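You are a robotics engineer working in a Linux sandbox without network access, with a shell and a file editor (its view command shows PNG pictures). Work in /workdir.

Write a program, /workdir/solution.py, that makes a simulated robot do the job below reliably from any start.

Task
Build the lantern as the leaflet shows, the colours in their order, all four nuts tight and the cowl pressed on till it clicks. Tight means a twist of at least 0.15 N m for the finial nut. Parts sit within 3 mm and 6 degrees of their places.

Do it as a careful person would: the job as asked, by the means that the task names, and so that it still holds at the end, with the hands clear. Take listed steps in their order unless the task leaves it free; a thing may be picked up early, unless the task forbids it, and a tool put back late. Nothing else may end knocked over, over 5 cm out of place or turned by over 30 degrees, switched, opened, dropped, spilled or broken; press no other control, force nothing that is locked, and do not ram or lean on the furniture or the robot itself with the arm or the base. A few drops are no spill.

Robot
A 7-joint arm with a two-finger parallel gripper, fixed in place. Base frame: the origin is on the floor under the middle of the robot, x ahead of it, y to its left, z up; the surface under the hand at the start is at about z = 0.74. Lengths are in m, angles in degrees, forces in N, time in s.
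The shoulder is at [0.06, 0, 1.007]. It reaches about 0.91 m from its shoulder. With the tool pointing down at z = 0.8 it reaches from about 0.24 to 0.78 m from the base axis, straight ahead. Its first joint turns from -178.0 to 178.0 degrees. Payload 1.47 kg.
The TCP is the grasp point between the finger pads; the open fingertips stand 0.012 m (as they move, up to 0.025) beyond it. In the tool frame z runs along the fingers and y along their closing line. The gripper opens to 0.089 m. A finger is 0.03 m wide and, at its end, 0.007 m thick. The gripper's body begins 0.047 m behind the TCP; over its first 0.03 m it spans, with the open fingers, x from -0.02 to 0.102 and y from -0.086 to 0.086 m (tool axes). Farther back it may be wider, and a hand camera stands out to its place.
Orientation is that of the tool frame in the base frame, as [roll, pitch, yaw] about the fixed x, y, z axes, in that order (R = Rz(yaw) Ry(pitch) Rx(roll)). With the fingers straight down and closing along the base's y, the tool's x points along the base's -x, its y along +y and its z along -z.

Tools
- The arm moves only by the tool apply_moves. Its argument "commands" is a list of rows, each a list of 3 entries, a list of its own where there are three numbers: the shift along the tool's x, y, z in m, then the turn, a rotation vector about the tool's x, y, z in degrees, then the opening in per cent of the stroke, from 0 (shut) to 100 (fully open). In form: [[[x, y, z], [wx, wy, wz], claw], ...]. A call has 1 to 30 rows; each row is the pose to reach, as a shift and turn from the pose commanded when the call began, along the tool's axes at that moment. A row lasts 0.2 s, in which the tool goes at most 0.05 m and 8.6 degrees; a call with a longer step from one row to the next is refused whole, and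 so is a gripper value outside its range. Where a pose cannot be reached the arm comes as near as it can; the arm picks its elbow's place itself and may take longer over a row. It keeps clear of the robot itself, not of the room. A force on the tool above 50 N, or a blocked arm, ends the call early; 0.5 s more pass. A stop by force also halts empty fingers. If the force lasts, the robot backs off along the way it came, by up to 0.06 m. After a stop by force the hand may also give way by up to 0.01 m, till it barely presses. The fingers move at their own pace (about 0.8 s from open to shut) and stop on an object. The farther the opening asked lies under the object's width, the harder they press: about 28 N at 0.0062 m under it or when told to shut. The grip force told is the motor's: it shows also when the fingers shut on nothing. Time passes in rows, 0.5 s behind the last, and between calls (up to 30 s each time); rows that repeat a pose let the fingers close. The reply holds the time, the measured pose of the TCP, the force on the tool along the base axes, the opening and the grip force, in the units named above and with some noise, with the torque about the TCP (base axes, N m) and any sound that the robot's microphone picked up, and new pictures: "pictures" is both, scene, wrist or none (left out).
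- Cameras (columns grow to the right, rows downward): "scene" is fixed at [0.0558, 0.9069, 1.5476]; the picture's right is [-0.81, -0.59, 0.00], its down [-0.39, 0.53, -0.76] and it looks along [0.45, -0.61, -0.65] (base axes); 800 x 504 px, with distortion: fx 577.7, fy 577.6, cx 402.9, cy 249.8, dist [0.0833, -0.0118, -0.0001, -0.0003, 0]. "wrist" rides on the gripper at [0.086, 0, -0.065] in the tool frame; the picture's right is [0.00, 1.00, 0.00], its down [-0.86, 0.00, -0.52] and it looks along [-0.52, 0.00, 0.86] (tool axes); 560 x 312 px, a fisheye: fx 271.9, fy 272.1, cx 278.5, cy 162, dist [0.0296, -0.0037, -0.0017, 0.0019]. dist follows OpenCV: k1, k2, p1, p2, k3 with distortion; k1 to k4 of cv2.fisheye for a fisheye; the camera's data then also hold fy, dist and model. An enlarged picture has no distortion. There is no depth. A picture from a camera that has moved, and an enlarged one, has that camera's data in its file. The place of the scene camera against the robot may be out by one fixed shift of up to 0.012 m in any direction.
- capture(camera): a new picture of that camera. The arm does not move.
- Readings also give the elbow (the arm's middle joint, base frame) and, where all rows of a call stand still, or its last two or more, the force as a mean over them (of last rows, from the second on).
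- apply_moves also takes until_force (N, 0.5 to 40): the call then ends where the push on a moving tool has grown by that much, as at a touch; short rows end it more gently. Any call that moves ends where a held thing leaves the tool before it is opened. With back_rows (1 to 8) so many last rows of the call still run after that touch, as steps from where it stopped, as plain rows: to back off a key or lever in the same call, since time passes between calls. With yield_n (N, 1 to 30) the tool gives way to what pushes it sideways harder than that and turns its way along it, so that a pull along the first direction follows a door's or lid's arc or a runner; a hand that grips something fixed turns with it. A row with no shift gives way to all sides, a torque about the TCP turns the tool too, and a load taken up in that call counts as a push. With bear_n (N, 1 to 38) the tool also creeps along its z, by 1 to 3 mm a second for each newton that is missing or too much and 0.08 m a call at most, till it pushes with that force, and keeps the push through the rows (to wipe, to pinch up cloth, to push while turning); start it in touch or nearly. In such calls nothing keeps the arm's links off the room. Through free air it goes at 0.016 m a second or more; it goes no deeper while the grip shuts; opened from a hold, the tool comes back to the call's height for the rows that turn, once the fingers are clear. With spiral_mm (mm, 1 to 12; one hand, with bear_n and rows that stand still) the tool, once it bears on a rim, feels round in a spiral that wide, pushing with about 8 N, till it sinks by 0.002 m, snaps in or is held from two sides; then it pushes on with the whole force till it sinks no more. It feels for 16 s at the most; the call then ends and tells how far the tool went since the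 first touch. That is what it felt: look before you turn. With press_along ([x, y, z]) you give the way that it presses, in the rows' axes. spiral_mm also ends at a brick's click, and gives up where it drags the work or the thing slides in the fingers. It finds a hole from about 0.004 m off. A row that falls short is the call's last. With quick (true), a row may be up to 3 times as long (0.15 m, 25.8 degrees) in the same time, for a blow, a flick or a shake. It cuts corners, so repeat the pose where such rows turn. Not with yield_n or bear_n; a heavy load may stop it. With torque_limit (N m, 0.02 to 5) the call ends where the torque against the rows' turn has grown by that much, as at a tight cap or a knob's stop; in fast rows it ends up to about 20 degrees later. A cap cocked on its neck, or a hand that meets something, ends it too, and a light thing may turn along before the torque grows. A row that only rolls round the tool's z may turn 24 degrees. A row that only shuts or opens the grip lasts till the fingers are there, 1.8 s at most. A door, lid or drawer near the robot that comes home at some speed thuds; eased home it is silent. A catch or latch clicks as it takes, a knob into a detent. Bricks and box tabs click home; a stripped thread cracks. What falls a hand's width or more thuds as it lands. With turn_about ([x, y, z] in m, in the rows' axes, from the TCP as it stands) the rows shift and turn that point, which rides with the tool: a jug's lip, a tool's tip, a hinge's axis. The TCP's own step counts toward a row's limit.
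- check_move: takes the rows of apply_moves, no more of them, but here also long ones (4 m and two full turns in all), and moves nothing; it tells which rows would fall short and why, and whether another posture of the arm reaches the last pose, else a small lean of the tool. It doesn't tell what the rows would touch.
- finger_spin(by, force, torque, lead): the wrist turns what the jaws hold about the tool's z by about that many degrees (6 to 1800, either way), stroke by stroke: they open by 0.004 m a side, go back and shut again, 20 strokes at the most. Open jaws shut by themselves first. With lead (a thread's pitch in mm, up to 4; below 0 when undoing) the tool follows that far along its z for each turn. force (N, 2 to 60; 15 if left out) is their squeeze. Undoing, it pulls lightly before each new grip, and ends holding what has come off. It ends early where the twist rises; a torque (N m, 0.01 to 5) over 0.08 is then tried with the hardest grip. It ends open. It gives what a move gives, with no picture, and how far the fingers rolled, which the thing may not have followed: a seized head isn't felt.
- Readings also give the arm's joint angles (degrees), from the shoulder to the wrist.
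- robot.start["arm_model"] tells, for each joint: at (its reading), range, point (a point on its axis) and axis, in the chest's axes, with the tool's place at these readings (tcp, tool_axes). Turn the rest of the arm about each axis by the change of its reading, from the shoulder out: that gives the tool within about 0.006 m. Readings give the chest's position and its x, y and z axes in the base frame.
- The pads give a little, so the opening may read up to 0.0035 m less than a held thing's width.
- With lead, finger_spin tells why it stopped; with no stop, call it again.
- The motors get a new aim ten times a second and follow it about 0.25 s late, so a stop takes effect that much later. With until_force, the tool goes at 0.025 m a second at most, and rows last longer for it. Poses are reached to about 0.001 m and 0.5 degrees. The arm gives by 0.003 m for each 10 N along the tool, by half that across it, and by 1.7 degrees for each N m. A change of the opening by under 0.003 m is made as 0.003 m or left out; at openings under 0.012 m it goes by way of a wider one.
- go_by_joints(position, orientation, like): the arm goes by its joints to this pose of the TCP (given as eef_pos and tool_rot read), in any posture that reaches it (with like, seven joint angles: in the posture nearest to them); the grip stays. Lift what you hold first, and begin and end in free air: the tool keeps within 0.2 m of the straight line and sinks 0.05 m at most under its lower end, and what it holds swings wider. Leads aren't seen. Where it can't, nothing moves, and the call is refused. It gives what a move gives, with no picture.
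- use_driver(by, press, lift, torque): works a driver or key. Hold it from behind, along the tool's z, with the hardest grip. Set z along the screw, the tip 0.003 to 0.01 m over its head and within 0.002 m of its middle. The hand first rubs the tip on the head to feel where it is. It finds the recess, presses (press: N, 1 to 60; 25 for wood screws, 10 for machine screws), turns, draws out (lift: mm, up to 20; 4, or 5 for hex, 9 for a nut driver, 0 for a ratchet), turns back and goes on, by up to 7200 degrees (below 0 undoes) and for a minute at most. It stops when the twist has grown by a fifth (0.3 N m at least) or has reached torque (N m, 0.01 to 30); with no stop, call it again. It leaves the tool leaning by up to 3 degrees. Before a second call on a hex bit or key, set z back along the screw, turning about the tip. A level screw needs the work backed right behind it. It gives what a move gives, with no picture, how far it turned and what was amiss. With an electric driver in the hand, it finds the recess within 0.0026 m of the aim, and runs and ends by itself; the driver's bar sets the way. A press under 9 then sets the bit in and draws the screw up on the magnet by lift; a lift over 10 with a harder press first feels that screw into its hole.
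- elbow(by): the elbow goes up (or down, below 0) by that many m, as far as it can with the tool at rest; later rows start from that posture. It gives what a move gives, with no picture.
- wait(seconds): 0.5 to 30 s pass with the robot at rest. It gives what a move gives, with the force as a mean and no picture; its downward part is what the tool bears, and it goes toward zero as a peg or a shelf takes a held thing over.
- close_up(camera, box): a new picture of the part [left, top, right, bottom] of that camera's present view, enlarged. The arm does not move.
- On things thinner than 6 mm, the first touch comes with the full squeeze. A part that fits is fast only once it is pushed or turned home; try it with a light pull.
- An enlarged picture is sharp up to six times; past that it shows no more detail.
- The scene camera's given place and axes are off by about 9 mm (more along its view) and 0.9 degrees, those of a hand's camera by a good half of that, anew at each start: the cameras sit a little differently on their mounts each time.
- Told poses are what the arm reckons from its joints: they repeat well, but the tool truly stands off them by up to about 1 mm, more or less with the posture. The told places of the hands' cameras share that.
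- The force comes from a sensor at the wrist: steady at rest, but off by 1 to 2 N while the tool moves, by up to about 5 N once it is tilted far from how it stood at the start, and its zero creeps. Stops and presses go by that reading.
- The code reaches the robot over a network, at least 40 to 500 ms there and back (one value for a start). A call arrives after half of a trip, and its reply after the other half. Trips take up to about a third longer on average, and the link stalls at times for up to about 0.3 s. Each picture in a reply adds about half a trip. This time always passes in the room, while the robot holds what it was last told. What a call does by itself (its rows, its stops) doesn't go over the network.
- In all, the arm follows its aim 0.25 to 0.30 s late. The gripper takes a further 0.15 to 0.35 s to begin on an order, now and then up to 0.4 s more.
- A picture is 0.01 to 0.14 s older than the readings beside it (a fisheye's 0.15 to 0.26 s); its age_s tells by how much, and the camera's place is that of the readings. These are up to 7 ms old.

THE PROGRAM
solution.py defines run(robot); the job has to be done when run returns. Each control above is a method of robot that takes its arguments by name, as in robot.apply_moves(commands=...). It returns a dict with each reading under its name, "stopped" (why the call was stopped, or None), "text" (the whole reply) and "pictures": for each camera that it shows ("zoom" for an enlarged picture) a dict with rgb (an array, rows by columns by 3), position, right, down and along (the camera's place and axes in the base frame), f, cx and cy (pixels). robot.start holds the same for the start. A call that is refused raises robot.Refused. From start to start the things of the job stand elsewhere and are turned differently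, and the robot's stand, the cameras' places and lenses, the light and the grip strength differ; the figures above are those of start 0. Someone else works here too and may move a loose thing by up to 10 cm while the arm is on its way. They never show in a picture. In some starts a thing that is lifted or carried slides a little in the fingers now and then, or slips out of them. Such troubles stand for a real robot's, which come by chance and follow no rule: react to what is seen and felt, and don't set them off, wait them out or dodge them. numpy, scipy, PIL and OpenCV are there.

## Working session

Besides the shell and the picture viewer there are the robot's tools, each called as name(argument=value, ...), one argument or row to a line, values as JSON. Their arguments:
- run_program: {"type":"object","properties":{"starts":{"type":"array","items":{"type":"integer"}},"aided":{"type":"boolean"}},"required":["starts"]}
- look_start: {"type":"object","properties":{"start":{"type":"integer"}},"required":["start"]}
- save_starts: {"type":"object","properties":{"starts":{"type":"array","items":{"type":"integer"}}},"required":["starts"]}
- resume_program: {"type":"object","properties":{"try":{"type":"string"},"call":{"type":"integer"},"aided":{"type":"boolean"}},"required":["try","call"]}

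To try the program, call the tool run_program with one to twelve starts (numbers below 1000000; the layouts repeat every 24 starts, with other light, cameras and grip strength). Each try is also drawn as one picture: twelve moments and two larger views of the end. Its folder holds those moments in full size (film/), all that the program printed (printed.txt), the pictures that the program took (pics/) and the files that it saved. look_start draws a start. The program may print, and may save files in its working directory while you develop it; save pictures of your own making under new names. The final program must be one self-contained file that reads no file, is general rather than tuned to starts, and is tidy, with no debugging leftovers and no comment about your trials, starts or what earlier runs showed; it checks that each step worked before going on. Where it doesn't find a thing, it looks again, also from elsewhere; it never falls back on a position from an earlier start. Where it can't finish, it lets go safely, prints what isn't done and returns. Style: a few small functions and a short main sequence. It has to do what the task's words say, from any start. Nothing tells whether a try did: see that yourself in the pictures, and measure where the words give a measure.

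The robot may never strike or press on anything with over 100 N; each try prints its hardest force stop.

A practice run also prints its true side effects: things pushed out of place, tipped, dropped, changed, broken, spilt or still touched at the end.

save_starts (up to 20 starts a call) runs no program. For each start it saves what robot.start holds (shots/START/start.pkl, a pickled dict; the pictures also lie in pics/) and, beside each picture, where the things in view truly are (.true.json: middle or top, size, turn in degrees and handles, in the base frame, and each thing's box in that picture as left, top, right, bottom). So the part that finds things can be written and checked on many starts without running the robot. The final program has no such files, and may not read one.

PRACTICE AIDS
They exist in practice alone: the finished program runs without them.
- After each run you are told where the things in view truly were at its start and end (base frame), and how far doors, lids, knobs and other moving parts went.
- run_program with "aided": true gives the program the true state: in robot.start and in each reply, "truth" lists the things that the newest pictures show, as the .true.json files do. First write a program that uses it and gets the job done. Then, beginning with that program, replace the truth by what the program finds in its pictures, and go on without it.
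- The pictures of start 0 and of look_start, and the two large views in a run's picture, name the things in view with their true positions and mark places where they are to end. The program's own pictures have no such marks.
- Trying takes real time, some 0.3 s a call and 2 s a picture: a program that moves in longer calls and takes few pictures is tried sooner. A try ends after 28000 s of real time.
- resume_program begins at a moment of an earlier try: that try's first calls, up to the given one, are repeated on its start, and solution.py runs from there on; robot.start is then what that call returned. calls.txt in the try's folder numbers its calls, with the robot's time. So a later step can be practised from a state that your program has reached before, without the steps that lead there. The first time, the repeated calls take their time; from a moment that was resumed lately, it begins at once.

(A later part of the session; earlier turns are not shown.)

```bash
cd /workdir && ls && wc -l src/* && cat mk.sh && cat src/p1_geometry.py src/p0_debug.py src/p2_camera.py
```

```text
__pycache__
dev
mk.sh
mont.py
pics
runs
shots
show.py
solution.py
src
start0
truth.py
v
   38 src/p0_debug.py
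   99 src/p1_geometry.py
  172 src/p2_camera.py
  126 src/p3_hand.py
  122 src/p4_parts.py
  134 src/p5_survey.py
   84 src/p6_plan.py
   71 src/p7_bench.py
  159 src/p8_work.py
   56 src/p9_main.py
 1061 total
#!/bin/sh
cd /workdir; cat src/p1_* src/p0_* $(ls src/p[2-9]_*) $1 > solution.py; python -m py_compile solution.py
"""Build the lantern of the leaflet: socket, candle, posts, panes, roof, nuts and cowl."""
from dataclasses import dataclass
from itertools import product

import cv2
import numpy as np
from numpy.linalg import inv, norm
from scipy.spatial.transform import Rotation

MM = 0.001
TABLE = 0.74
SHOULDER = np.array([0.06, 0.0, 1.007])
STROKE = 0.0888


class Setback(Exception):
    """A step did not work out; it may be tried again."""


# ---------------------------------------------------------------- geometry

def pose(shift=(0, 0, 0), turn=(0, 0, 0)):
    """4 x 4 pose (or a stack of them) from a shift and a rotation vector in degrees."""
    shift = np.asarray(shift, float)
    result = np.zeros(shift.shape[:-1] + (4, 4))
    result[..., :3, :3] = Rotation.from_rotvec(np.array(turn, float), degrees=True).as_matrix()
    result[..., :3, 3] = shift
    result[..., 3, 3] = 1
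    return result


def six(frame):
    """The shift and the rotation vector of a pose."""
    return np.r_[frame[:3, 3], Rotation.from_matrix(frame[:3, :3]).as_rotvec(degrees=True)]


def nudge(change):
    return pose(change[..., :3], change[..., 3:])


def apply(frame, points):
    return points @ np.swapaxes(frame[..., :3, :3], -1, -2) + frame[..., None, :3, 3]


def raised(frame, height):
    return pose((0, 0, height)) @ frame


def at_height(frame, height):
    return raised(frame, height - frame[2, 3])


def wrap(angle, period=360):
    return (angle + period / 2) % period - period / 2


def heading(frame):
    """The turn about the vertical, read from the frame's y axis."""
    return np.degrees(np.arctan2(-frame[0, 1], frame[1, 1]))


def tool_pose(point, yaw, tilt=0.0):
    """Fingers down and camera toward yaw; a tilt swings the fingers toward the camera's side."""
    return pose(point, (0, 0, yaw)) @ pose(turn=(180, 0, 0)) @ pose(turn=(0, tilt, 0))


def to_polar(tool):
    """A tool pose as bearing and distance from the shoulder, height, roll and tilt."""
    x, y, _ = tool[:3, 3] - SHOULDER
    bearing, yaw = np.degrees(np.arctan2(y, x)), heading(tool) + 180
    tilt = np.degrees(np.arctan2(tool[2, 0], -tool[2, 2]))
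    return np.array([bearing, np.hypot(x, y), tool[2, 3], wrap(yaw - bearing), tilt])


def from_polar(bearing, distance, height, roll, tilt):
    angle = np.radians(bearing)
    point = (SHOULDER[0] + distance * np.cos(angle), distance * np.sin(angle), height)
    return tool_pose(point, bearing + roll, tilt)


def ring(radius, z, centre=(0, 0), count=32):
    """A level circle of points; lengths in mm, the result in m."""
    angle = np.arange(count) * 2 * np.pi / count
    return MM * np.c_[centre[0] + radius * np.cos(angle), centre[1] + radius * np.sin(angle),
                      np.full(count, z)]


def oblong(half_x, half_y, z, centre=(0, 0)):
    """The corners of a level rectangle; lengths in mm, the result in m."""
    return MM * np.array([(centre[0] + a * half_x, centre[1] + b * half_y, z)
                          for a, b in ((1, 1), (-1, 1), (-1, -1), (1, -1))])


def lattice(xs, ys, zs, step=5):
    """Points that fill a box; lengths in mm, the result in m."""
    axes = [np.linspace(low, high, int((high - low) / step + 0.99) + 1) for low, high in (xs, ys, zs)]
    return MM * np.stack(np.meshgrid(*axes), -1).reshape(-1, 3)


import pickle, time, traceback
KEPT = []
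LEVEL = 1
def log(*a, level=1):
    with open("log%d.txt" % 2, "a") as f: print(*a, file=f)
    if level == 1:
        with open("log1.txt", "a") as f: print(*a, file=f)
def keep(view, hand):
    view.n = len(KEPT)
    KEPT.append(dict(picture=view.picture, frame=view.frame, tool=view.tool, pose=hand.pose, width=hand.width, fix=hand.camera_fix, t=hand.reply["t"], q=hand.reply["joint angles"], free=view.free > 0.5, fits=[]))
def dump():
    pickle.dump(KEPT, open("views.pkl", "wb"))
TN={'socket':'candle socket','candle':'votive candle','post':'corner post','roof':'lantern roof','nut':'finial nut','cowl':'chimney cowl'}
class Spy:
    def __init__(self, robot): self.r=robot; self.start=robot.start; self.Refused=robot.Refused; self.truth=None; self.n=0
    def __getattr__(self, name):
        def f(**k):
            self.n+=1
            r=getattr(self.r,name)(**k)
            if r.get("truth"): self.truth=r["truth"]
            if name not in ("apply_moves","capture","close_up") or "bear_n" in k or r.get("heard"): log("    [%d]"%self.n,name,{a:b for a,b in k.items() if a!="commands"},r["text"][:900].replace("\n"," | "),level=2)
            return r
        return f
def note(hand, what, view, kind, frame, support):
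    KEPT[view.n]["fits"].append((what, kind.name, frame, support))
    tr = getattr(hand.robot, "truth", None); e=""
    if isinstance(tr, dict): tr=tr.get("things")
    tr=[t for t in tr or [] if t["name"]==TN.get(kind.name,kind.name)]
    if tr:
        c=lambda t: apply(frame,np.array([[0,0,t["size"][2]/2 if not t.get("tilt") or t["tilt"]<30 else 0]]))[0]
        t=min(tr,key=lambda t:norm(t["centre"]-c(t)))
        KEPT[view.n]["truth"]=t
        e="err %s tilt %s"%(((c(t)-t["centre"])*1000).round(1),t.get("tilt"))+(" dyaw %.1f"%wrap(heading(frame)-t["yaw"],kind.period) if kind.period else "")
    log("  %s #%d [%s]" % (what, view.n, getattr(hand.robot,"n","")), (frame[:3, 3] * 1000).round(1), "sup %.2f" % support, "t %.0f" % hand.reply["t"], e)
np.set_printoptions(suppress=True, linewidth=200)
def log_truth(hand, kind):
    tr = getattr(hand.robot, "truth", None) or []
    log("  TRUTH", [(t["name"], t["centre"], t.get("tilt")) for t in tr if kind and t["name"]==TN.get(kind.name,kind.name)])
# ---------------------------------------------------------------- pictures

def camera_pose(picture):
    frame = np.eye(4)
    frame[:3] = np.array([picture[key] for key in ("right", "down", "along", "position")]).T
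    frame[:3, :3] = Rotation.from_matrix(frame[:3, :3]).as_matrix()
    return frame


def shrunk(picture, focal):
    """The picture at no more than this focal length."""
    size = len(picture["rgb"])
    scale = round(size * min(1, focal / picture["f"])) / size
    rgb = cv2.resize(picture["rgb"], None, fx=scale, fy=scale, interpolation=cv2.INTER_AREA)
    centre = {key: (picture[key] + 0.5) * scale - 0.5 for key in ("cx", "cy")}
    return {**picture, **centre, "rgb": rgb, "f": picture["f"] * scale}


class View:
    """A picture with the pose of its camera and the patches that the fingers cover."""

    def __init__(self, picture, frame):
        self.picture, self.frame = picture, frame
        self.rgb = picture["rgb"]
        self.free = np.ones(self.rgb.shape[:2], np.float32)
        self.smoothed = {}

    def pixels(self, points, frame=None):
        """Where points of the base frame show in the picture."""
        local = apply(inv(self.frame if frame is None else frame), points)
        lens, off_axis = self.picture, norm(local[..., :2], axis=-1, keepdims=True) + 1e-12
        if lens.get("model") == "fisheye":
            angle = np.arctan2(off_axis, local[..., 2:])
            radius = angle * np.polyval([*lens["dist"][::-1], 1], np.minimum(angle, 1.4) ** 2)
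        else:
            radius = off_axis / np.maximum(local[..., 2:], MM)
        focal = (lens["f"], lens.get("fy", lens["f"]))
        return local[..., :2] / off_axis * radius * focal + (lens["cx"], lens["cy"])

    def cover(self, corners):
        outline = cv2.convexHull(np.clip(self.pixels(corners), -9999, 9999).astype(np.int32))
        cv2.fillConvexPoly(self.free, outline, 0.0)

    def tones(self, blur):
        if blur not in self.smoothed:
            self.smoothed[blur] = cv2.GaussianBlur(np.sqrt(self.rgb / np.float32(255)), (0, 0), blur)
        return self.smoothed[blur]

    def sees(self, pixels):
        return sample(self.free, pixels) > 0.99


def sample(image, pixels):
    """The image's values at a table of pixel positions; zero outside it."""
    table = np.asarray(pixels, np.float32)
    values = cv2.remap(image, table.reshape(-1, table.shape[-2], 2), None, cv2.INTER_LINEAR)
    return values.reshape(table.shape[:-1] + image.shape[2:])


def edge_points(view, shape, frame, gap=6):
    """Points on the edges that a shape shows, in its own frame, with the outward normals in the
    picture and the change of colour to expect from outside to inside.

    A shape is a list of (style, change, corners): a "solid" shows the outline of its corners,
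    a "stump" that outline without its foot, and a "loop" the line through them.
    """
    found = []
    for style, change, corners in shape:
        spots = np.float32(view.pixels(apply(frame, corners)))
        order = np.arange(len(corners)) if style == "loop" else cv2.convexHull(spots, returnPoints=False)[:, 0]
        outward = np.sign(cv2.contourArea(spots[order], True)) * np.array([1, -1])
        for i, j in zip(order, np.roll(order, -1)):
            run = spots[j] - spots[i]
            at_foot = max(corners[i, 2], corners[j, 2]) == corners[:, 2].min()
            if norm(run) > 0.1 and not (style == "stump" and at_foot):
                count = int(np.clip(norm(run) / gap, 1, 100))
                found += [(corners[i] + (corners[j] - corners[i]) * (k + 0.5) / count,
                           run[::-1] * outward / norm(run), change) for k in range(count)]
    return [np.array(column) for column in zip(*found)]


def contrast(step, changes):
    """How much of a step in colour goes the expected way; all of it where no way is expected."""
    return np.where(changes.any(axis=-1), np.maximum((step * changes).sum(axis=-1), 0), norm(step, axis=-1))


def nearest_edges(view, spots, normals, changes, reach):
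    """How far along each normal the best edge lies, in pixels, and whether there is one."""
    offsets = np.arange(-reach - 1.5, reach + 1.6, 0.5)
    lines = spots[:, None] + normals[:, None] * offsets[:, None]
    tangents = (normals[:, ::-1] * (1, -1))[:, None]
    profile = sum(sample(view.tones(1.0), lines + tangents * side) for side in (-2, 0, 2)) / 3
    slope, offsets = contrast(profile[:, :-2] - profile[:, 2:], changes[:, None]), offsets[1:-1]
    best = np.argmax((slope * np.exp(-0.5 * (offsets / reach) ** 2))[:, 1:-1], axis=1) + 1
    before, peak, after = (slope[np.arange(len(best)), best + k] for k in (-1, 0, 1))
    fraction = 0.5 * (before - after) / np.minimum(before - 2 * peak + after, -1e-9)
    found = (peak >= np.maximum(before, after)) & (peak > 0.01) & view.sees(lines).all(axis=1)
    return offsets[best] + 0.5 * np.clip(fraction, -1, 1), found


def solve(misses, values, spread, scale):
    """Robust Gauss-Newton steps on misses(values), with a pull of the values toward zero."""
    for _ in range(4):
        miss = misses(values)
        slopes = np.array([misses(values + step) - miss for step in np.diag(spread) * 0.001]).T / 0.001
        weighted = slopes.T * (0.25 / (1 + (miss / scale) ** 2))
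        change = np.linalg.solve(weighted @ slopes + np.eye(len(values)), weighted @ miss + values / spread)
        values = values - change * spread
    return values


def fit_edges(views, shape, frames, values, spread, reaches):
    """Tune values till the shape lies on the pictures' edges; frames(values, view) gives the poses
    of the shape and of the camera. Returns the values and the share of the edges that were met."""
    for reach in reaches:
        matches, visible = [], 0
        for view in views:
            frame, camera = frames(values, view)
            points, normals, changes = edge_points(view, shape, view.frame @ inv(camera) @ frame)
            spots = view.pixels(apply(frame, points), camera)
            offsets, found = nearest_edges(view, spots, normals, changes, reach)
            edges = spots + normals * offsets[:, None]
            matches.append((view, points[found], edges[found], normals[found]))
            visible += view.sees(spots).sum()

        def misses(trial):
            parts = []
            for view, points, edges, normals in matches:
                frame, camera = frames(trial, view)
                parts.append(((view.pixels(apply(frame, points), camera) - edges) * normals).sum(axis=1))
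            return np.concatenate(parts)

        values = solve(misses, values, spread, max(0.7, reach / 4))
    return values, (np.abs(misses(values)) < 1.5).sum() / max(visible, 30)


def best_shift(view, shape, guess, pivot, spans):
    """The change of pose about the pivot, within the spans, that lays the shape on the most edges."""
    points, normals, changes = edge_points(view, shape, guess, gap=12)
    points = apply(inv(pivot) @ guess, points)
    step = np.clip(max(spans[:3]) / 10, 0.4 * MM, 1.5 * MM)
    steps = [step] * 3 + [np.degrees(step / norm(np.cross(axis, points), axis=1).max()) for axis in np.eye(3)]
    counts = [min(int(span / size), 20) for span, size in zip(spans, steps)]
    axes = [np.linspace(-span, span, 2 * count + 1) * (count > 0) for span, count in zip(spans, counts)]
    shifts = np.stack(np.meshgrid(*axes), -1).reshape(-1, 6)
    width = max(1.5, 0.6 * step * view.picture["f"] / norm(guess[:3, 3] - view.frame[:3, 3]))
    tones, scores = view.tones(round(width * 0.6, 1)), []
    for batch in np.array_split(shifts, len(shifts) // 2000 + 1):
        spots = view.pixels(apply(pivot @ nudge(batch), points))
        outer, inner = spots + normals * width, spots - normals * width
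        strength = contrast(sample(tones, inner) - sample(tones, outer), changes)
        scores.append((strength / (strength + 0.08) * view.sees(outer) * view.sees(inner)).mean(axis=1))
    return shifts[np.argmax(np.concatenate(scores))]


def locate(views, shape, guess, spans, spread, pivot=None):
    """The pose of a shape near a guess, and the share of its edges that the pictures bear out.

    spans and spread tell how far to search and how far the guess may be out, as shifts in mm and
    turns in degrees along the axes of the pivot.
    """
    pivot = guess if pivot is None else pivot
    units = np.array([MM] * 3 + [1] * 3)

    def frames(change, view):
        return pivot @ nudge(change) @ inv(pivot) @ guess, view.frame

    change = best_shift(views[-1], shape, guess, pivot, units * spans) if any(spans) else np.zeros(6)
    change, support = fit_edges(views, shape, frames, change, units * spread + 1e-7, (9, 5, 3, 2))
    return frames(change, views[0])[0], support
```

```bash
cd /workdir && cat src/p3_hand.py src/p4_parts.py src/p5_survey.py
```

```text
# ---------------------------------------------------------------- the hand

def finger_reach(opening):
    """How far the fingertips stand beyond the TCP; the fingers swing on 55 mm links."""
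    return np.sqrt(0.055 ** 2 - (opening / 2 - 0.0095) ** 2) - 0.030


def finger_boxes(opening):
    """The fingers and their links, as x, y and z ranges in the tool frame, in mm."""
    gap, tip = opening / 2 / MM, finger_reach(opening) / MM
    right = [((-15, 15), (gap, gap + 7.5), (tip - 28, tip)),
             ((-15, 15), (gap, gap + 19), (tip - 48, tip - 26)),
             ((-18, 18), (gap, gap + 33), (tip - 60, tip - 42)),
             ((-18, 18), (gap, 0.8 * gap + 55), (-95, tip - 52))]
    return right + [(x, (-y[1], -y[0]), z) for x, y, z in right]


BODY_BOXES = [((-22, 22), (-50, 50), (-80, -47)), ((-36, 36), (-52, 52), (-125, -77)),
              ((-45, 45), (-45, 45), (-260, -125)), ((-62, -30), (-21, 21), (-130, -84)),
              ((70, 108), (-16, 16), (-95, -52)), ((35, 80), (-7, 7), (-125, -75))]


class Hand:
    """Moves the tool to poses of the base frame, and takes pictures with its camera."""

    def __init__(self, robot):
        self.robot, self.heard = robot, ""
        self.note(robot.start)
        self.aim = self.pose.copy()
        self.opening, self.load = STROKE, None
        self.lens = robot.start["pictures"]["wrist"]
        self.mount = inv(self.pose) @ camera_pose(self.lens)
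        self.camera_fix = np.eye(4)

    def note(self, reply):
        self.reply, self.width = reply, reply["width"]
        self.heard += str(reply.get("heard", ""))
        self.pose = pose(reply["eef_pos"], Rotation.from_euler("xyz", reply["tool_rot"], True).as_rotvec(True))
        return reply

    def call(self, control, **arguments):
        """Use a control that moves the tool by itself."""
        self.note(getattr(self.robot, control)(**arguments))
        self.aim = self.pose.copy()
        return self.reply

    def rows(self, path):
        changes = [six(inv(self.aim) @ frame) for frame in path]
        return [[list(change[:3]), list(change[3:]), 100 * self.opening / STROKE] for change in changes]

    def path(self, start, goal, step):
        """Poses on an arc round the shoulder, turning the way that the last joint allows."""
        first, last = to_polar(start), to_polar(goal)
        joint = self.reply["joint angles"][6]
        if start is self.aim:
            first[3] = wrap(first[3] + joint) - joint
        last[0] = first[0] + wrap(last[0] - first[0])
        bearing, distance, height, roll, tilt = last - first
        length = norm([np.radians(bearing) * max(first[1], last[1]), distance, height])
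        count = int(max(length / step, norm([bearing + roll, tilt]) / 7.5)) + 1
        return [from_polar(*(first + (last - first) * k / count)) for k in range(1, count + 1)]

    def follow(self, path, **options):
        """Run through the poses; tells whether the tool got to the end."""
        while path:
            count = 22 if len(path) > 30 or norm(six(inv(self.aim) @ path[-1])[3:]) > 120 else 30
            stretch, path = [self.aim] + path[:count], path[count:]
            self.note(self.robot.apply_moves(commands=self.rows(stretch[1:]), **options))
            log("    move", np.round(self.pose[:3, 3] / MM, 1), self.reply["wrist_force"], self.width, (self.reply["stopped"] or "")[:90], self.reply.get("heard", ""), level=2)  #dbg
            self.aim = stretch[-1]
            if self.reply["stopped"]:
                self.aim = self.stopping_place(stretch)
                return False
        return True

    def stopping_place(self, stretch):
        """The pose on the stretch that lies nearest to the tool."""
        places = [a @ nudge(six(inv(a) @ b) * share) for a, b in zip(stretch, stretch[1:])
                  for share in np.linspace(0, 1, 21)]
        misses = [norm(six(inv(self.pose) @ place) * [1, 1, 1, MM, MM, MM]) for place in places]
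        return places[np.argmin(misses)] if min(misses) < 3 * MM else self.pose.copy()

    def glide(self, *goals, step=0.035):
        """Go through free air by way of the goals, and come to rest."""
        path, start = [], self.aim
        for goal in goals:
            path += self.path(start, goal, step)
            start = goal
        if not self.follow(path + [start] * 2):
            raise Setback("the arm was stopped: " + self.reply["stopped"])
        miss = six(inv(self.aim) @ self.pose)
        log("    miss", (miss * ([1000] * 3 + [1] * 3)).round(2), level=2)  #dbg
        if norm(miss[:3]) > 0.004 or norm(miss[3:]) > 2:
            self.aim = self.pose.copy()
            raise Setback("the arm fell short")
        self.aim = self.aim @ nudge(0.3 * miss)

    def feel(self, goal, force, step=0.004):
        """Go to the goal unless something resists with this force; tells whether the way was free."""
        return self.follow(self.path(self.aim, goal, step), until_force=force)

    def set_opening(self, opening, pause=0):
        """Open or shut the fingers, after a pause of so many rows."""
        rows = self.rows([self.aim] * pause)
        self.opening = float(np.clip(opening, 0, STROKE))
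        self.note(self.robot.apply_moves(commands=rows + self.rows([self.aim])))

    def look(self, points=None):
        """A picture of the hand's camera, enlarged to the given points if there are any."""
        if points is None:
            picture = self.robot.capture(camera="wrist")["pictures"]["wrist"]
        else:
            spots = View(self.lens, self.pose @ self.mount @ self.camera_fix).pixels(points)
            size = np.array(self.lens["rgb"].shape[1::-1])
            low = np.clip(spots.min(axis=0), 0, size - 40)
            high = np.clip(spots.max(axis=0), low + 40, size)
            picture = self.robot.close_up(camera="wrist", box=[int(v) for v in (*low, *high)])["pictures"]["zoom"]
            picture = shrunk(picture, 600)
        view = View(picture, camera_pose(picture) @ self.camera_fix)
        view.tool = camera_pose(picture) @ inv(self.mount)
        for xs, ys, zs in finger_boxes(self.width):
            view.cover(apply(view.tool, lattice(*(np.add(span, (-1, 1)) for span in (xs, ys, zs)), step=999)))
        keep(view, self)  #dbg
        return view


# ---------------------------------------------------------------- the parts

@dataclass(eq=False)
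class Kind:
    """What is known of a sort of part, in mm. Its frame stands at the middle of its foot, z up."""
    name: str
    looks: list                 # (material, points): what a survey sees at these points
    bulk: np.ndarray            # points that the hand has to keep clear of
    shape: list = None          # its edges, for edge_points
    period: float = 0           # it looks alike after this turn; 0 for a round part
    width: float = 0            # what it measures between the fingers
    band: tuple = None          # the heights between which the fingers touch it
    rest: float = 0             # how high its foot stands above the table where it is laid out
    stand: np.ndarray = None    # its share of the rack that it stands in
    lift: float = 10            # how far it has to go straight up to come free
    travel: float = 0           # how far above its seat it first meets the lantern
    proud: float = 0            # how far above its seat it stays till it is screwed or pressed home

    @property
    def slack(self):
        """How far it can slide in the fingers, in m."""
        return (self.band[1] - self.band[0]) * MM

    @property
    def height(self):
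        return self.bulk[:, 2].max()


@dataclass
class Load:
    """A part in the fingers."""
    kind: Kind
    held: np.ndarray            # its pose in the tool's frame
    origin: np.ndarray          # where it was taken from


def disc(radius, z):
    return np.vstack([ring(radius, z, count=12), ring(radius / 2, z, count=6)])


def border(half_x, half_y, z, step=20):
    points = lattice((-half_x, half_x), (-half_y, half_y), (z, z), step)
    return points[(np.abs(points[:, :2]) / MM > (half_x - 0.1, half_y - 0.1)).any(axis=1)]


def lathe(*profile, centre=(0, 0), count=32):
    """Points on a round body, from (radius, height) pairs."""
    return np.vstack([ring(radius, z, centre, count) for radius, z in profile])


def block(half_x, half_y, *heights):
    return np.vstack([oblong(half_x, half_y, z) for z in heights])


def pane(colour, tint):
    return Kind(colour + " pane", period=180, width=4, band=(70, 100), rest=12, lift=65, travel=100,
                looks=[(colour, lattice((-33, 33), (0, 0), (52, 88), 20)),
                       ("not " + colour, lattice((-52, 52), (0, 0), (68, 88), 104)),
                       ("wood", lattice((-44, 44), (-16, 16), (12, 12), 88))],
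                bulk=lattice((-41, 41), (-2, 2), (10, 100), 8), stand=lattice((-50, 50), (-25, 25), (13, 13), 8),
                shape=[("stump", np.array(tint), np.vstack([block(41.3, 1.8, 20, 98), oblong(39.7, 1.7, 99.5)])),
                       ("loop", ANY, oblong(39.7, 1.7, 99.5))])


# Changes of colour across an edge, from outside to inside.
ANY, DARKER = np.zeros(3), np.full(3, -0.58)
WARMER, CREAMIER = np.array([0.6, 0.2, -0.8]), np.array([0.75, 0.3, -0.55])

CORNERS = [(48, 48), (48, -48), (-48, 48), (-48, -48)]
RECESSES = [("loop", DARKER, ring(23.14, 18))] + [("loop", DARKER, oblong(10.38, 10.38, 18, at)) for at in CORNERS]
ROD_TIPS = [("stump", WARMER, lathe((3, 120), (3, 132), (2, 134), centre=at, count=16)) for at in CORNERS]
LEANING = pose(turn=(0, 30, 0))

LEAFLET = Kind("leaflet", period=360, bulk=apply(LEANING, lattice((0, 0), (-210, 210), (0, 297), 10)),
               looks=[("paper", apply(LEANING, lattice((0, 0), (-200, 200), (8, 8), 20))),
                      ("table", lattice((-15, -15), (-200, 200), (0, 0), 40)),
                      ("table", lattice((20, 40), (-235, 235), (0, 0), 470))])
BASE = Kind("base", period=90, shape=[("solid", DARKER, block(74.8, 74.8, 0, 10))],
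            looks=[("black", border(66, 66, 16)), ("black", disc(40, 16)), ("not black", border(85, 85, 16))],
            bulk=np.vstack([lattice((-75, 75), (-75, 75), (18, 18), 8)]
                           + [ring(3, z, at, 6) for at in CORNERS for z in range(22, 135, 8)]))
SOCKET = Kind("socket", width=44.5, band=(6.5, 20), travel=4, bulk=lathe((22.3, 0), (22.3, 10), (22.3, 20)),
              looks=[("brass", ring(17, 16, count=12)), ("table", ring(33, 4, count=12))],
              shape=[("solid", WARMER, lathe((21.3, 0), (22.3, 1), (22.3, 19.2))), ("loop", ANY, ring(21.9, 19.7)),
                     ("loop", DARKER, ring(19.3, 19.7))])
CANDLE = Kind("candle", width=37, band=(21, 43), travel=17,
              looks=[("wax", disc(12, 40)), ("table", ring(36, 24, count=12))],
              bulk=lathe((18.5, 0), (18.5, 15), (18.5, 30), (18.5, 45), (1, 54)),
              shape=[("solid", CREAMIER, lathe((17.1, 0), (18.5, 1.4), (18.5, 42.3), (16, 45)))])
POST = Kind("post", period=90, width=20, band=(72, 105), rest=25, lift=45, travel=120,
            looks=[("black", lattice((0, 0), (0, 0), (10, 100), 30)), ("not black", ring(24, 100, count=12)),
                   ("wood", ring(22, 0, count=12))],
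            bulk=lattice((-10, 10), (-10, 10), (0, 105), 10), stand=lattice((-30, 30), (-30, 30), (0, 0), 8),
            shape=[("solid", DARKER, np.vstack([oblong(9, 9, 0), block(10, 10, 1, 105)])),
                   ("loop", DARKER, oblong(3.4, 3.4, 105))])
GREEN, RED = pane("green", (-0.8, 0.3, -0.5)), pane("red", (0.3, -0.75, -0.55))
YELLOW, BLUE = pane("yellow", (0.35, 0.25, -0.9)), pane("blue", (-0.7, -0.6, 0.35))
PANES = (GREEN, RED, YELLOW, BLUE)
ROOF = Kind("roof", period=90, width=32, band=(31, 52), travel=16,
            looks=[("copper", border(62, 62, 4)), ("table", border(80, 80, 4))],
            bulk=np.vstack([lattice((-70, 70), (-70, 70), (6, 6), 8), lathe((28, 16), (16, 28), (16, 40), (16, 52))]
                           + [border(70, 70, z, 10) for z in range(-100, 0, 10)]),
            shape=[("solid", WARMER, block(70, 70, 0, 5)), ("loop", DARKER, ring(12.85, 52))]
            + [("loop", DARKER, ring(3.8, 5, at, 16)) for at in CORNERS])
NUT = Kind("nut", width=24.6, band=(1.5, 11), travel=10, proud=6.2, bulk=lathe((12.3, 0), (12.3, 11), (3, 19)),
           looks=[("brass", disc(6, 12)), ("table", ring(20, 4, count=12))],
           shape=[("solid", WARMER, lathe((12.3, 0), (12.3, 10.9), (9.7, 14.9), (7.9, 16.6), (5.6, 17.8), (2.9, 18.6)))])
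COWL = Kind("cowl", width=41.6, band=(2, 15), travel=10, proud=1.5, bulk=lathe((21, 0), (21, 14), (4, 27)),
            looks=[("copper", ring(14, 16, count=12)), ("table", ring(31, 4, count=12))],
            shape=[("solid", WARMER, lathe((20.4, 0), (20.8, 14.1))), ("loop", ANY, ring(20.8, 14.1)),
                   ("loop", ANY, ring(3.2, 26.9, count=16))])

# The leaflet's steps: each part with its seat on the base; x points toward the leaflet, y to the left.
STEPS = [(kind, pose(np.multiply(seat, MM), (0, 0, turn))) for kind, seat, turn in (
    [(SOCKET, (0, 0, 14), 0), (CANDLE, (0, 0, 17.5), 0)]
    + [(POST, (*at, 14), 0) for at in CORNERS]
    + [(GREEN, (0, 48, 18), 0), (RED, (48, 0, 18), 90), (YELLOW, (0, -48, 18), 0), (BLUE, (-48, 0, 18), 90)]
    + [(ROOF, (0, 0, 119), 0)]
    + [(NUT, (*at, 125), 0) for at in CORNERS]
    + [(COWL, (0, 0, 161), 0)])]


# ---------------------------------------------------------------- finding things on the table

# Ranges of lightness, strength of colour and hue, all measured against the table's colour.
MATERIALS = {"table": ((-0.6, 0.5), (-1, 0.07), (-999, 999)), "black": ((-9, -0.8), (-1, 0.3), (-999, 999)),
             "paper": ((-0.3, 9), (0.07, 0.35), (10, 75)), "wax": ((0.15, 9), (0.1, 0.45), (40, 85)),
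             "copper": ((-9, 9), (0.45, 9), (32, 54)), "brass": ((-9, 9), (0.3, 9), (60, 88)),
             "yellow": ((-9, 9), (0.4, 9), (60, 82)), "green": ((-9, 9), (0.2, 9), (84, 165)),
             "blue": ((-9, 9), (0.2, 9), (-130, -25)), "red": ((-9, 9), (0.4, 9), (-15, 33)),
             "wood": ((-0.7, 0.7), (0.35, 0.9), (44, 64))}


def log_colours(view):
    return np.log(cv2.GaussianBlur(view.rgb + np.float32(8), (0, 0), 0.7))


def table_colour(views, centre):
    """The commonest colour in the arm's working range toward the centre."""
    points = apply(pose((SHOULDER[0], 0, TABLE), (0, 0, to_polar(pose(centre))[0])), lattice((380, 700), (-300, 300), (0, 0), 25))
    colours = np.vstack([sample(log_colours(view), view.pixels(points))[view.sees(view.pixels(points))]
                         for view in views])
    red, green, blue = colours.T
    traits = np.c_[red - green, blue - green, green / 8]
    alike = norm(traits[:, None] - traits, axis=2) < 0.05
    return np.median(colours[alike[np.argmax(alike.sum(axis=1))]], axis=0)


def materials(view, colour):
    """For each material, the pixels that show it."""
    red, green, blue = np.moveaxis(log_colours(view) - colour, -1, 0)
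    traits = green, np.hypot(red - green, green - blue), np.degrees(np.arctan2(green - blue, red - green))
    masks = {name: np.all([(low < trait) & (trait < high) for trait, (low, high) in zip(traits, ranges)], axis=0)
             for name, ranges in MATERIALS.items()}
    masks.update({"not " + name: ~mask for name, mask in masks.items()})
    return {name: mask * view.free for name, mask in masks.items()}


class Survey:
    """Maps of what the table holds, made from several pictures."""
    CELL = 0.004

    def __init__(self, views, centre):
        self.views, self.spots, self.maps = views, {}, {}
        steps = np.arange(-0.7, 0.7, self.CELL)
        self.grid = np.dstack(np.meshgrid(centre[0] + steps, centre[1] + steps, 0.0))
        self.colour = table_colour(views, centre)
        self.masks = [materials(view, self.colour) for view in views]
        top = cv2.morphologyEx(np.uint8(self.share("table", TABLE) > 0.5), cv2.MORPH_OPEN, np.ones((9, 9)))
        patches = cv2.findContours(top, cv2.RETR_EXTERNAL, cv2.CHAIN_APPROX_SIMPLE)[0]
        outline = cv2.convexHull(np.vstack([patch for patch in patches if cv2.contourArea(patch) > top.sum() / 20]))
        self.room = cv2.erode(cv2.fillConvexPoly(np.zeros_like(top), outline, 1), np.ones((7, 7)))

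    def share(self, material, height):
        """For each cell, the share of the pictures that show this material at this height."""
        level = round(height / self.CELL)
        if level not in self.spots:
            self.spots[level] = [np.float32(view.pixels(self.grid + (0, 0, level * self.CELL))) for view in self.views]
        if (material, level) not in self.maps:
            shown = sum(sample(masks[material], spots) for masks, spots in zip(self.masks, self.spots[level]))
            seen = sum(sample(view.free, spots) for view, spots in zip(self.views, self.spots[level]))
            self.maps[material, level] = shown / np.maximum(seen, 1)
        return self.maps[material, level]

    def fit(self, kind, yaw):
        """For each cell, how well the pictures agree with such a part standing there."""
        score = np.float32(self.room | (kind is LEAFLET))
        for material, points in kind.looks:
            points = apply(pose((0, 0, TABLE + kind.rest * MM), (0, 0, yaw)), points)
            score *= sum(np.roll(self.share(material, z), (-round(y / self.CELL), -round(x / self.CELL)), (0, 1))
                         for x, y, z in points) / len(points)
        return cv2.GaussianBlur(score, (0, 0), 0.6)

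    def occupy(self, points):
        """Rule out the room that these points take up."""
        for column, row in np.rint((points[:, :2] - self.grid[0, 0, :2]) / self.CELL).astype(int):
            cv2.circle(self.room, (column, row), 3, 0, -1)

    def find(self, kind, count, doubts=()):
        """The likeliest poses of such parts; the doubted places count for less."""
        yaws = np.arange(0, max(kind.period, 1), 4) if kind is not POST else [0]
        scores = np.array([self.fit(kind, yaw) for yaw in yaws])
        best, found = scores.max(axis=0), []
        for place in doubts:
            best[norm(self.grid[..., :2] - place[:2], axis=2) < 0.025] *= 0.6
        while len(found) < count and best.max() > 0.12:
            cell = np.unravel_index(np.argmax(best), best.shape)
            log("  find", kind.name, "%.2f" % best[cell], self.grid[cell].round(3), level=2)  #dbg
            found.append(pose(self.grid[cell] + (0, 0, TABLE + kind.rest * MM), (0, 0, yaws[scores.argmax(axis=0)[cell]])))
            self.occupy(apply(found[-1], kind.bulk))
            best *= self.room
        return found


def look_round(hand, centre, shift):
    """Pictures of the whole table, from far and near by turns; shift moves the viewpoints."""
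    bearings = to_polar(tool_pose(centre, 0))[0] + np.arange(-60, 46, 15) + 5 * shift
    if to_polar(hand.aim)[0] > bearings.mean():
        bearings = bearings[::-1]
    views = []
    for k, bearing in enumerate(bearings):
        distance, tilt = (0.47, 38) if k % 2 else (0.39, 26)
        hand.glide(from_polar(bearing, distance + 0.03 * shift, 1.1, 0, tilt), step=0.045)
        views.append(hand.look())
    return views


def viewpoint(point, distance, yaw, tilt):
    """The tool pose from which the camera sees the point at this distance, clear of the fingers."""
    sight = np.array([0.086, 0, -0.065]) + distance * np.array([-0.4, 0, 0.917])
    return tool_pose(point, yaw, tilt) @ pose(-sight)


def calibrate(hand, base, far_views):
    """Find out how the camera truly sits on the hand, from views all round the base.
    Returns the base's pose."""
    centre, bearing, views = raised(base, 0.04)[:3, 3], to_polar(base)[0], []
    for distance, roll, tilt, aside in ((0.34, 0, 25, 0), (0.29, 0, 0, 0.12), (0.28, -45, 0, 0), (0.28, -135, 0, 0),
                                        (0.36, -90, 0, 0), (0.29, 0, 0, -0.12), (0.28, 45, 0, 0), (0.28, 135, 0, 0)):
        hand.glide(viewpoint(centre, distance, bearing + roll, tilt) @ pose((0, aside, 0)))
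        views.append(hand.look(apply(base, np.vstack([oblong(85, 85, 10), oblong(55, 55, 134)]))))

    def frames(values, view):
        return base @ nudge(values[:6]), view.frame @ nudge(values[6:])

    spread = np.array([0.02, 0.02, 0.0005, 0.1, 0.1, 5, 0.01, 0.01, 0.01, 0.6, 0.6, 0.6])
    values, _ = fit_edges(far_views, BASE.shape, frames, np.zeros(12), spread, (9, 5))
    values, _ = fit_edges(views, BASE.shape, frames, values, spread, (30, 15, 8))
    values, support = fit_edges(views, RECESSES + ROD_TIPS, frames, values, spread, (14, 8, 5, 3, 3, 2))
    log("calibrated", (values * np.tile([1000] * 3 + [1] * 3, 2)).round(2), "%.2f" % support, six(base @ nudge(values[:6])).round(4))  #dbg
    if support < 0.4:
        raise Setback("the base did not show clearly")
    hand.camera_fix = hand.camera_fix @ nudge(values[6:])
    return base @ nudge(values[:6])
```

```bash
cd /workdir && cat src/p6_plan.py src/p7_bench.py
```

```text
# ---------------------------------------------------------------- choosing how to hold things

def overreach(tool):
    """By how much the pose lies beyond the arm's comfortable reach; below zero within it."""
    flange = tool[:3, 3] - 0.247 * tool[:3, 2] - SHOULDER
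    along = flange @ tool[:3, 2]
    return np.hypot(norm(flange - along * tool[:3, 2]) - 0.076, along) - 0.622


def within_reach(tool):
    """The pose, drawn in toward the shoulder as far as need be."""
    place = to_polar(tool)
    while overreach(from_polar(*place)) > 0 and place[1] > 0.3:
        place[1] -= 2 * MM
    return from_polar(*place)


def climb(tool, height):
    """The way up from a pose to a height: straight, as long as the arm reaches."""
    levels = np.linspace(tool[2, 3], max(height, tool[2, 3]), 5)[1:]
    return [within_reach(at_height(tool, level)) for level in levels]


def clearance(tool, opening, obstacles):
    """The least distance from the hand to the obstacles' points."""
    points = apply(inv(tool), obstacles)[:, None] / MM
    boxes = np.array(finger_boxes(opening) + BODY_BOXES)
    outside = np.maximum(boxes[..., 0] - points, points - boxes[..., 1])
    return MM * (norm(np.maximum(outside, 0), axis=-1) + np.minimum(outside.max(axis=-1), 0)).min()


def awkwardness(tool, opening, obstacles):
    """A price for the pose: high if it is out of reach or cramped, a little if it is rolled or tilted."""
    _, _, _, roll, tilt = to_polar(tool)
    price = (roll / 100) ** 2 + (abs(tilt) / 10 + 100 * (abs(roll) > 150) + 100 * (overreach(tool) > 0))
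    if price < 100:
        near = obstacles[norm(obstacles - tool[:3, 3], axis=1) < 0.3]
        room = clearance(tool, opening, near) if len(near) else 1
        price += (max(0, 0.014 - room) / 0.003) ** 2 + 100 * (room < 0)
    return price


def grasp(kind, frame, yaw, tilt):
    """The tool pose at which the pads lie on the part's band."""
    low, high = np.multiply(kind.band, MM)
    tip = finger_reach(kind.width * MM)
    tool = tool_pose(frame[:3, 3], yaw, tilt) @ pose((0.3 * tilt * MM, 0, (high - low) / 2 - tip))
    corner = apply(tool, np.array([[-0.015, 0, tip]]))[0]
    return raised(tool, frame[2, 3] + low - corner[2])


def likenesses(frame, period):
    """The poses in which a part of this period looks the same as in the given one."""
    return [frame @ pose(turn=(0, 0, turn)) for turn in np.arange(0, 360, period or 15)]


def best_seating(kind, seat, held, obstacles):
    """The price and the pose of the seat's likeness that the hand can best put the held part in."""
    def price(frame):
        tool = frame @ inv(held)
        too_far = overreach(raised(tool, kind.travel * MM + kind.slack)) > 0
        return 100 if too_far else awkwardness(tool, (kind.width + 10) * MM, obstacles)

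    return min(((price(frame), frame) for frame in likenesses(seat, kind.period)), key=lambda option: option[0])


def best_grasp(kind, frame, seat, obstacles):
    """The price, yaw and tilt of the best way to take a part, so that it lifts out and reaches its seat.
    Round parts are fitted upright: a tilt means that they have to be set down nearer first."""
    options = []
    for tilt in range(0, 51, 5):
        for like in likenesses(frame, 0 if kind is ROOF else kind.period):
            tool = grasp(kind, frame, heading(like), tilt)
            price = 100 * (overreach(raised(tool, kind.lift * MM)) > 0) + 8 * (tilt > 0 and not kind.period)
            if price < 100:
                price += awkwardness(tool, (kind.width + 14) * MM, obstacles)
            if price < 100 and kind.period:
                price += best_seating(kind, seat, inv(tool) @ frame, obstacles)[0]
            options.append((price, heading(like), tilt))
        if min(options)[0] < tilt / 10 + 0.5:
            break
    return min(options)


# ---------------------------------------------------------------- the workbench

class Bench:
    """What stands where: the base, the parts that are fitted, the loose ones and the fixtures."""

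    def __init__(self, hand):
        self.hand = hand
        camera = camera_pose(hand.robot.start["pictures"]["scene"])
        self.centre = camera[:3, 3] + camera[:3, 2] * (TABLE - camera[2, 3]) / camera[2, 2]
        self.base, self.surveys = None, 0
        self.loose, self.fitted, self.fixtures, self.doubts = [], [], [], []

    def survey(self):
        """Look over the table for all that is still to be fitted."""
        hand = self.hand
        hand.glide(*climb(hand.aim, 1.08), step=0.03)
        views = look_round(hand, self.centre, (0, 1, -1)[self.surveys % 3])
        self.surveys += 1
        if self.base is None:
            self.set_out(views)
        survey = Survey(views, self.centre)
        survey.occupy(apply(self.base, BASE.bulk))
        self.bare = survey.grid[cv2.erode(survey.room, np.ones((25, 25))) > 0][::40]
        wanted = [kind for kind, _ in STEPS[len(self.fitted):]]
        self.loose = []
        for kind in sorted(set(wanted), key=lambda kind: (not kind.rest, -kind.width, kind.name)):
            if not kind.rest and self.fixtures:
                survey.occupy(np.vstack(self.fixtures))
            self.loose += [(kind, frame) for frame in survey.find(kind, wanted.count(kind), self.doubts)]
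        if self.surveys == 1:
            self.fixtures += [apply(frame, kind.stand) for kind, frame in self.loose if kind.rest]

    def set_out(self, views):
        """Find the base and the leaflet, and turn the base's frame toward the leaflet."""
        self.hand.call("elbow", by=0.3)
        survey = Survey(views, self.centre)
        bases, leaflets = survey.find(BASE, 1), survey.find(LEAFLET, 1)
        if not bases:
            raise Setback("the base was not found")
        base = calibrate(self.hand, bases[0], views)
        ahead = to_polar(base)[0]
        if leaflets and abs(wrap(heading(leaflets[0]) - ahead)) < 70:
            ahead = heading(leaflets[0])
        self.base = min(likenesses(base, 90), key=lambda frame: abs(wrap(heading(frame) - ahead)))
        self.top = self.base[2, 3]
        self.fixtures = [apply(frame, LEAFLET.bulk) for frame in leaflets]
        for view in views:
            view.frame = camera_pose(view.picture) @ self.hand.camera_fix

    def obstacles(self):
        things = [(BASE, self.base)] + self.fitted + self.loose
        return np.vstack([apply(frame, kind.bulk) for kind, frame in things] + self.fixtures)

    def free_spot(self):
        """A bare place in easy reach."""
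        obstacles = self.obstacles()[::3, :2]

        def price(spot):
            room = norm(obstacles - spot[:2], axis=1).min()
            return abs(norm((spot - SHOULDER)[:2]) - 0.52) + 0.3 * norm((spot - self.centre)[:2]) - 5 * min(room, 0.11)

        return pose(min(self.bare, key=price) + (0, 0, self.top))

    def pop(self, kind):
        """Take the nearest loose part of a kind off the list."""
        choices = [k for k, (other, _) in enumerate(self.loose) if other is kind]
        if not choices:
            raise Setback(f"no {kind.name} was found")
        return self.loose.pop(min(choices, key=lambda k: to_polar(self.loose[k][1])[1]))[1]
```

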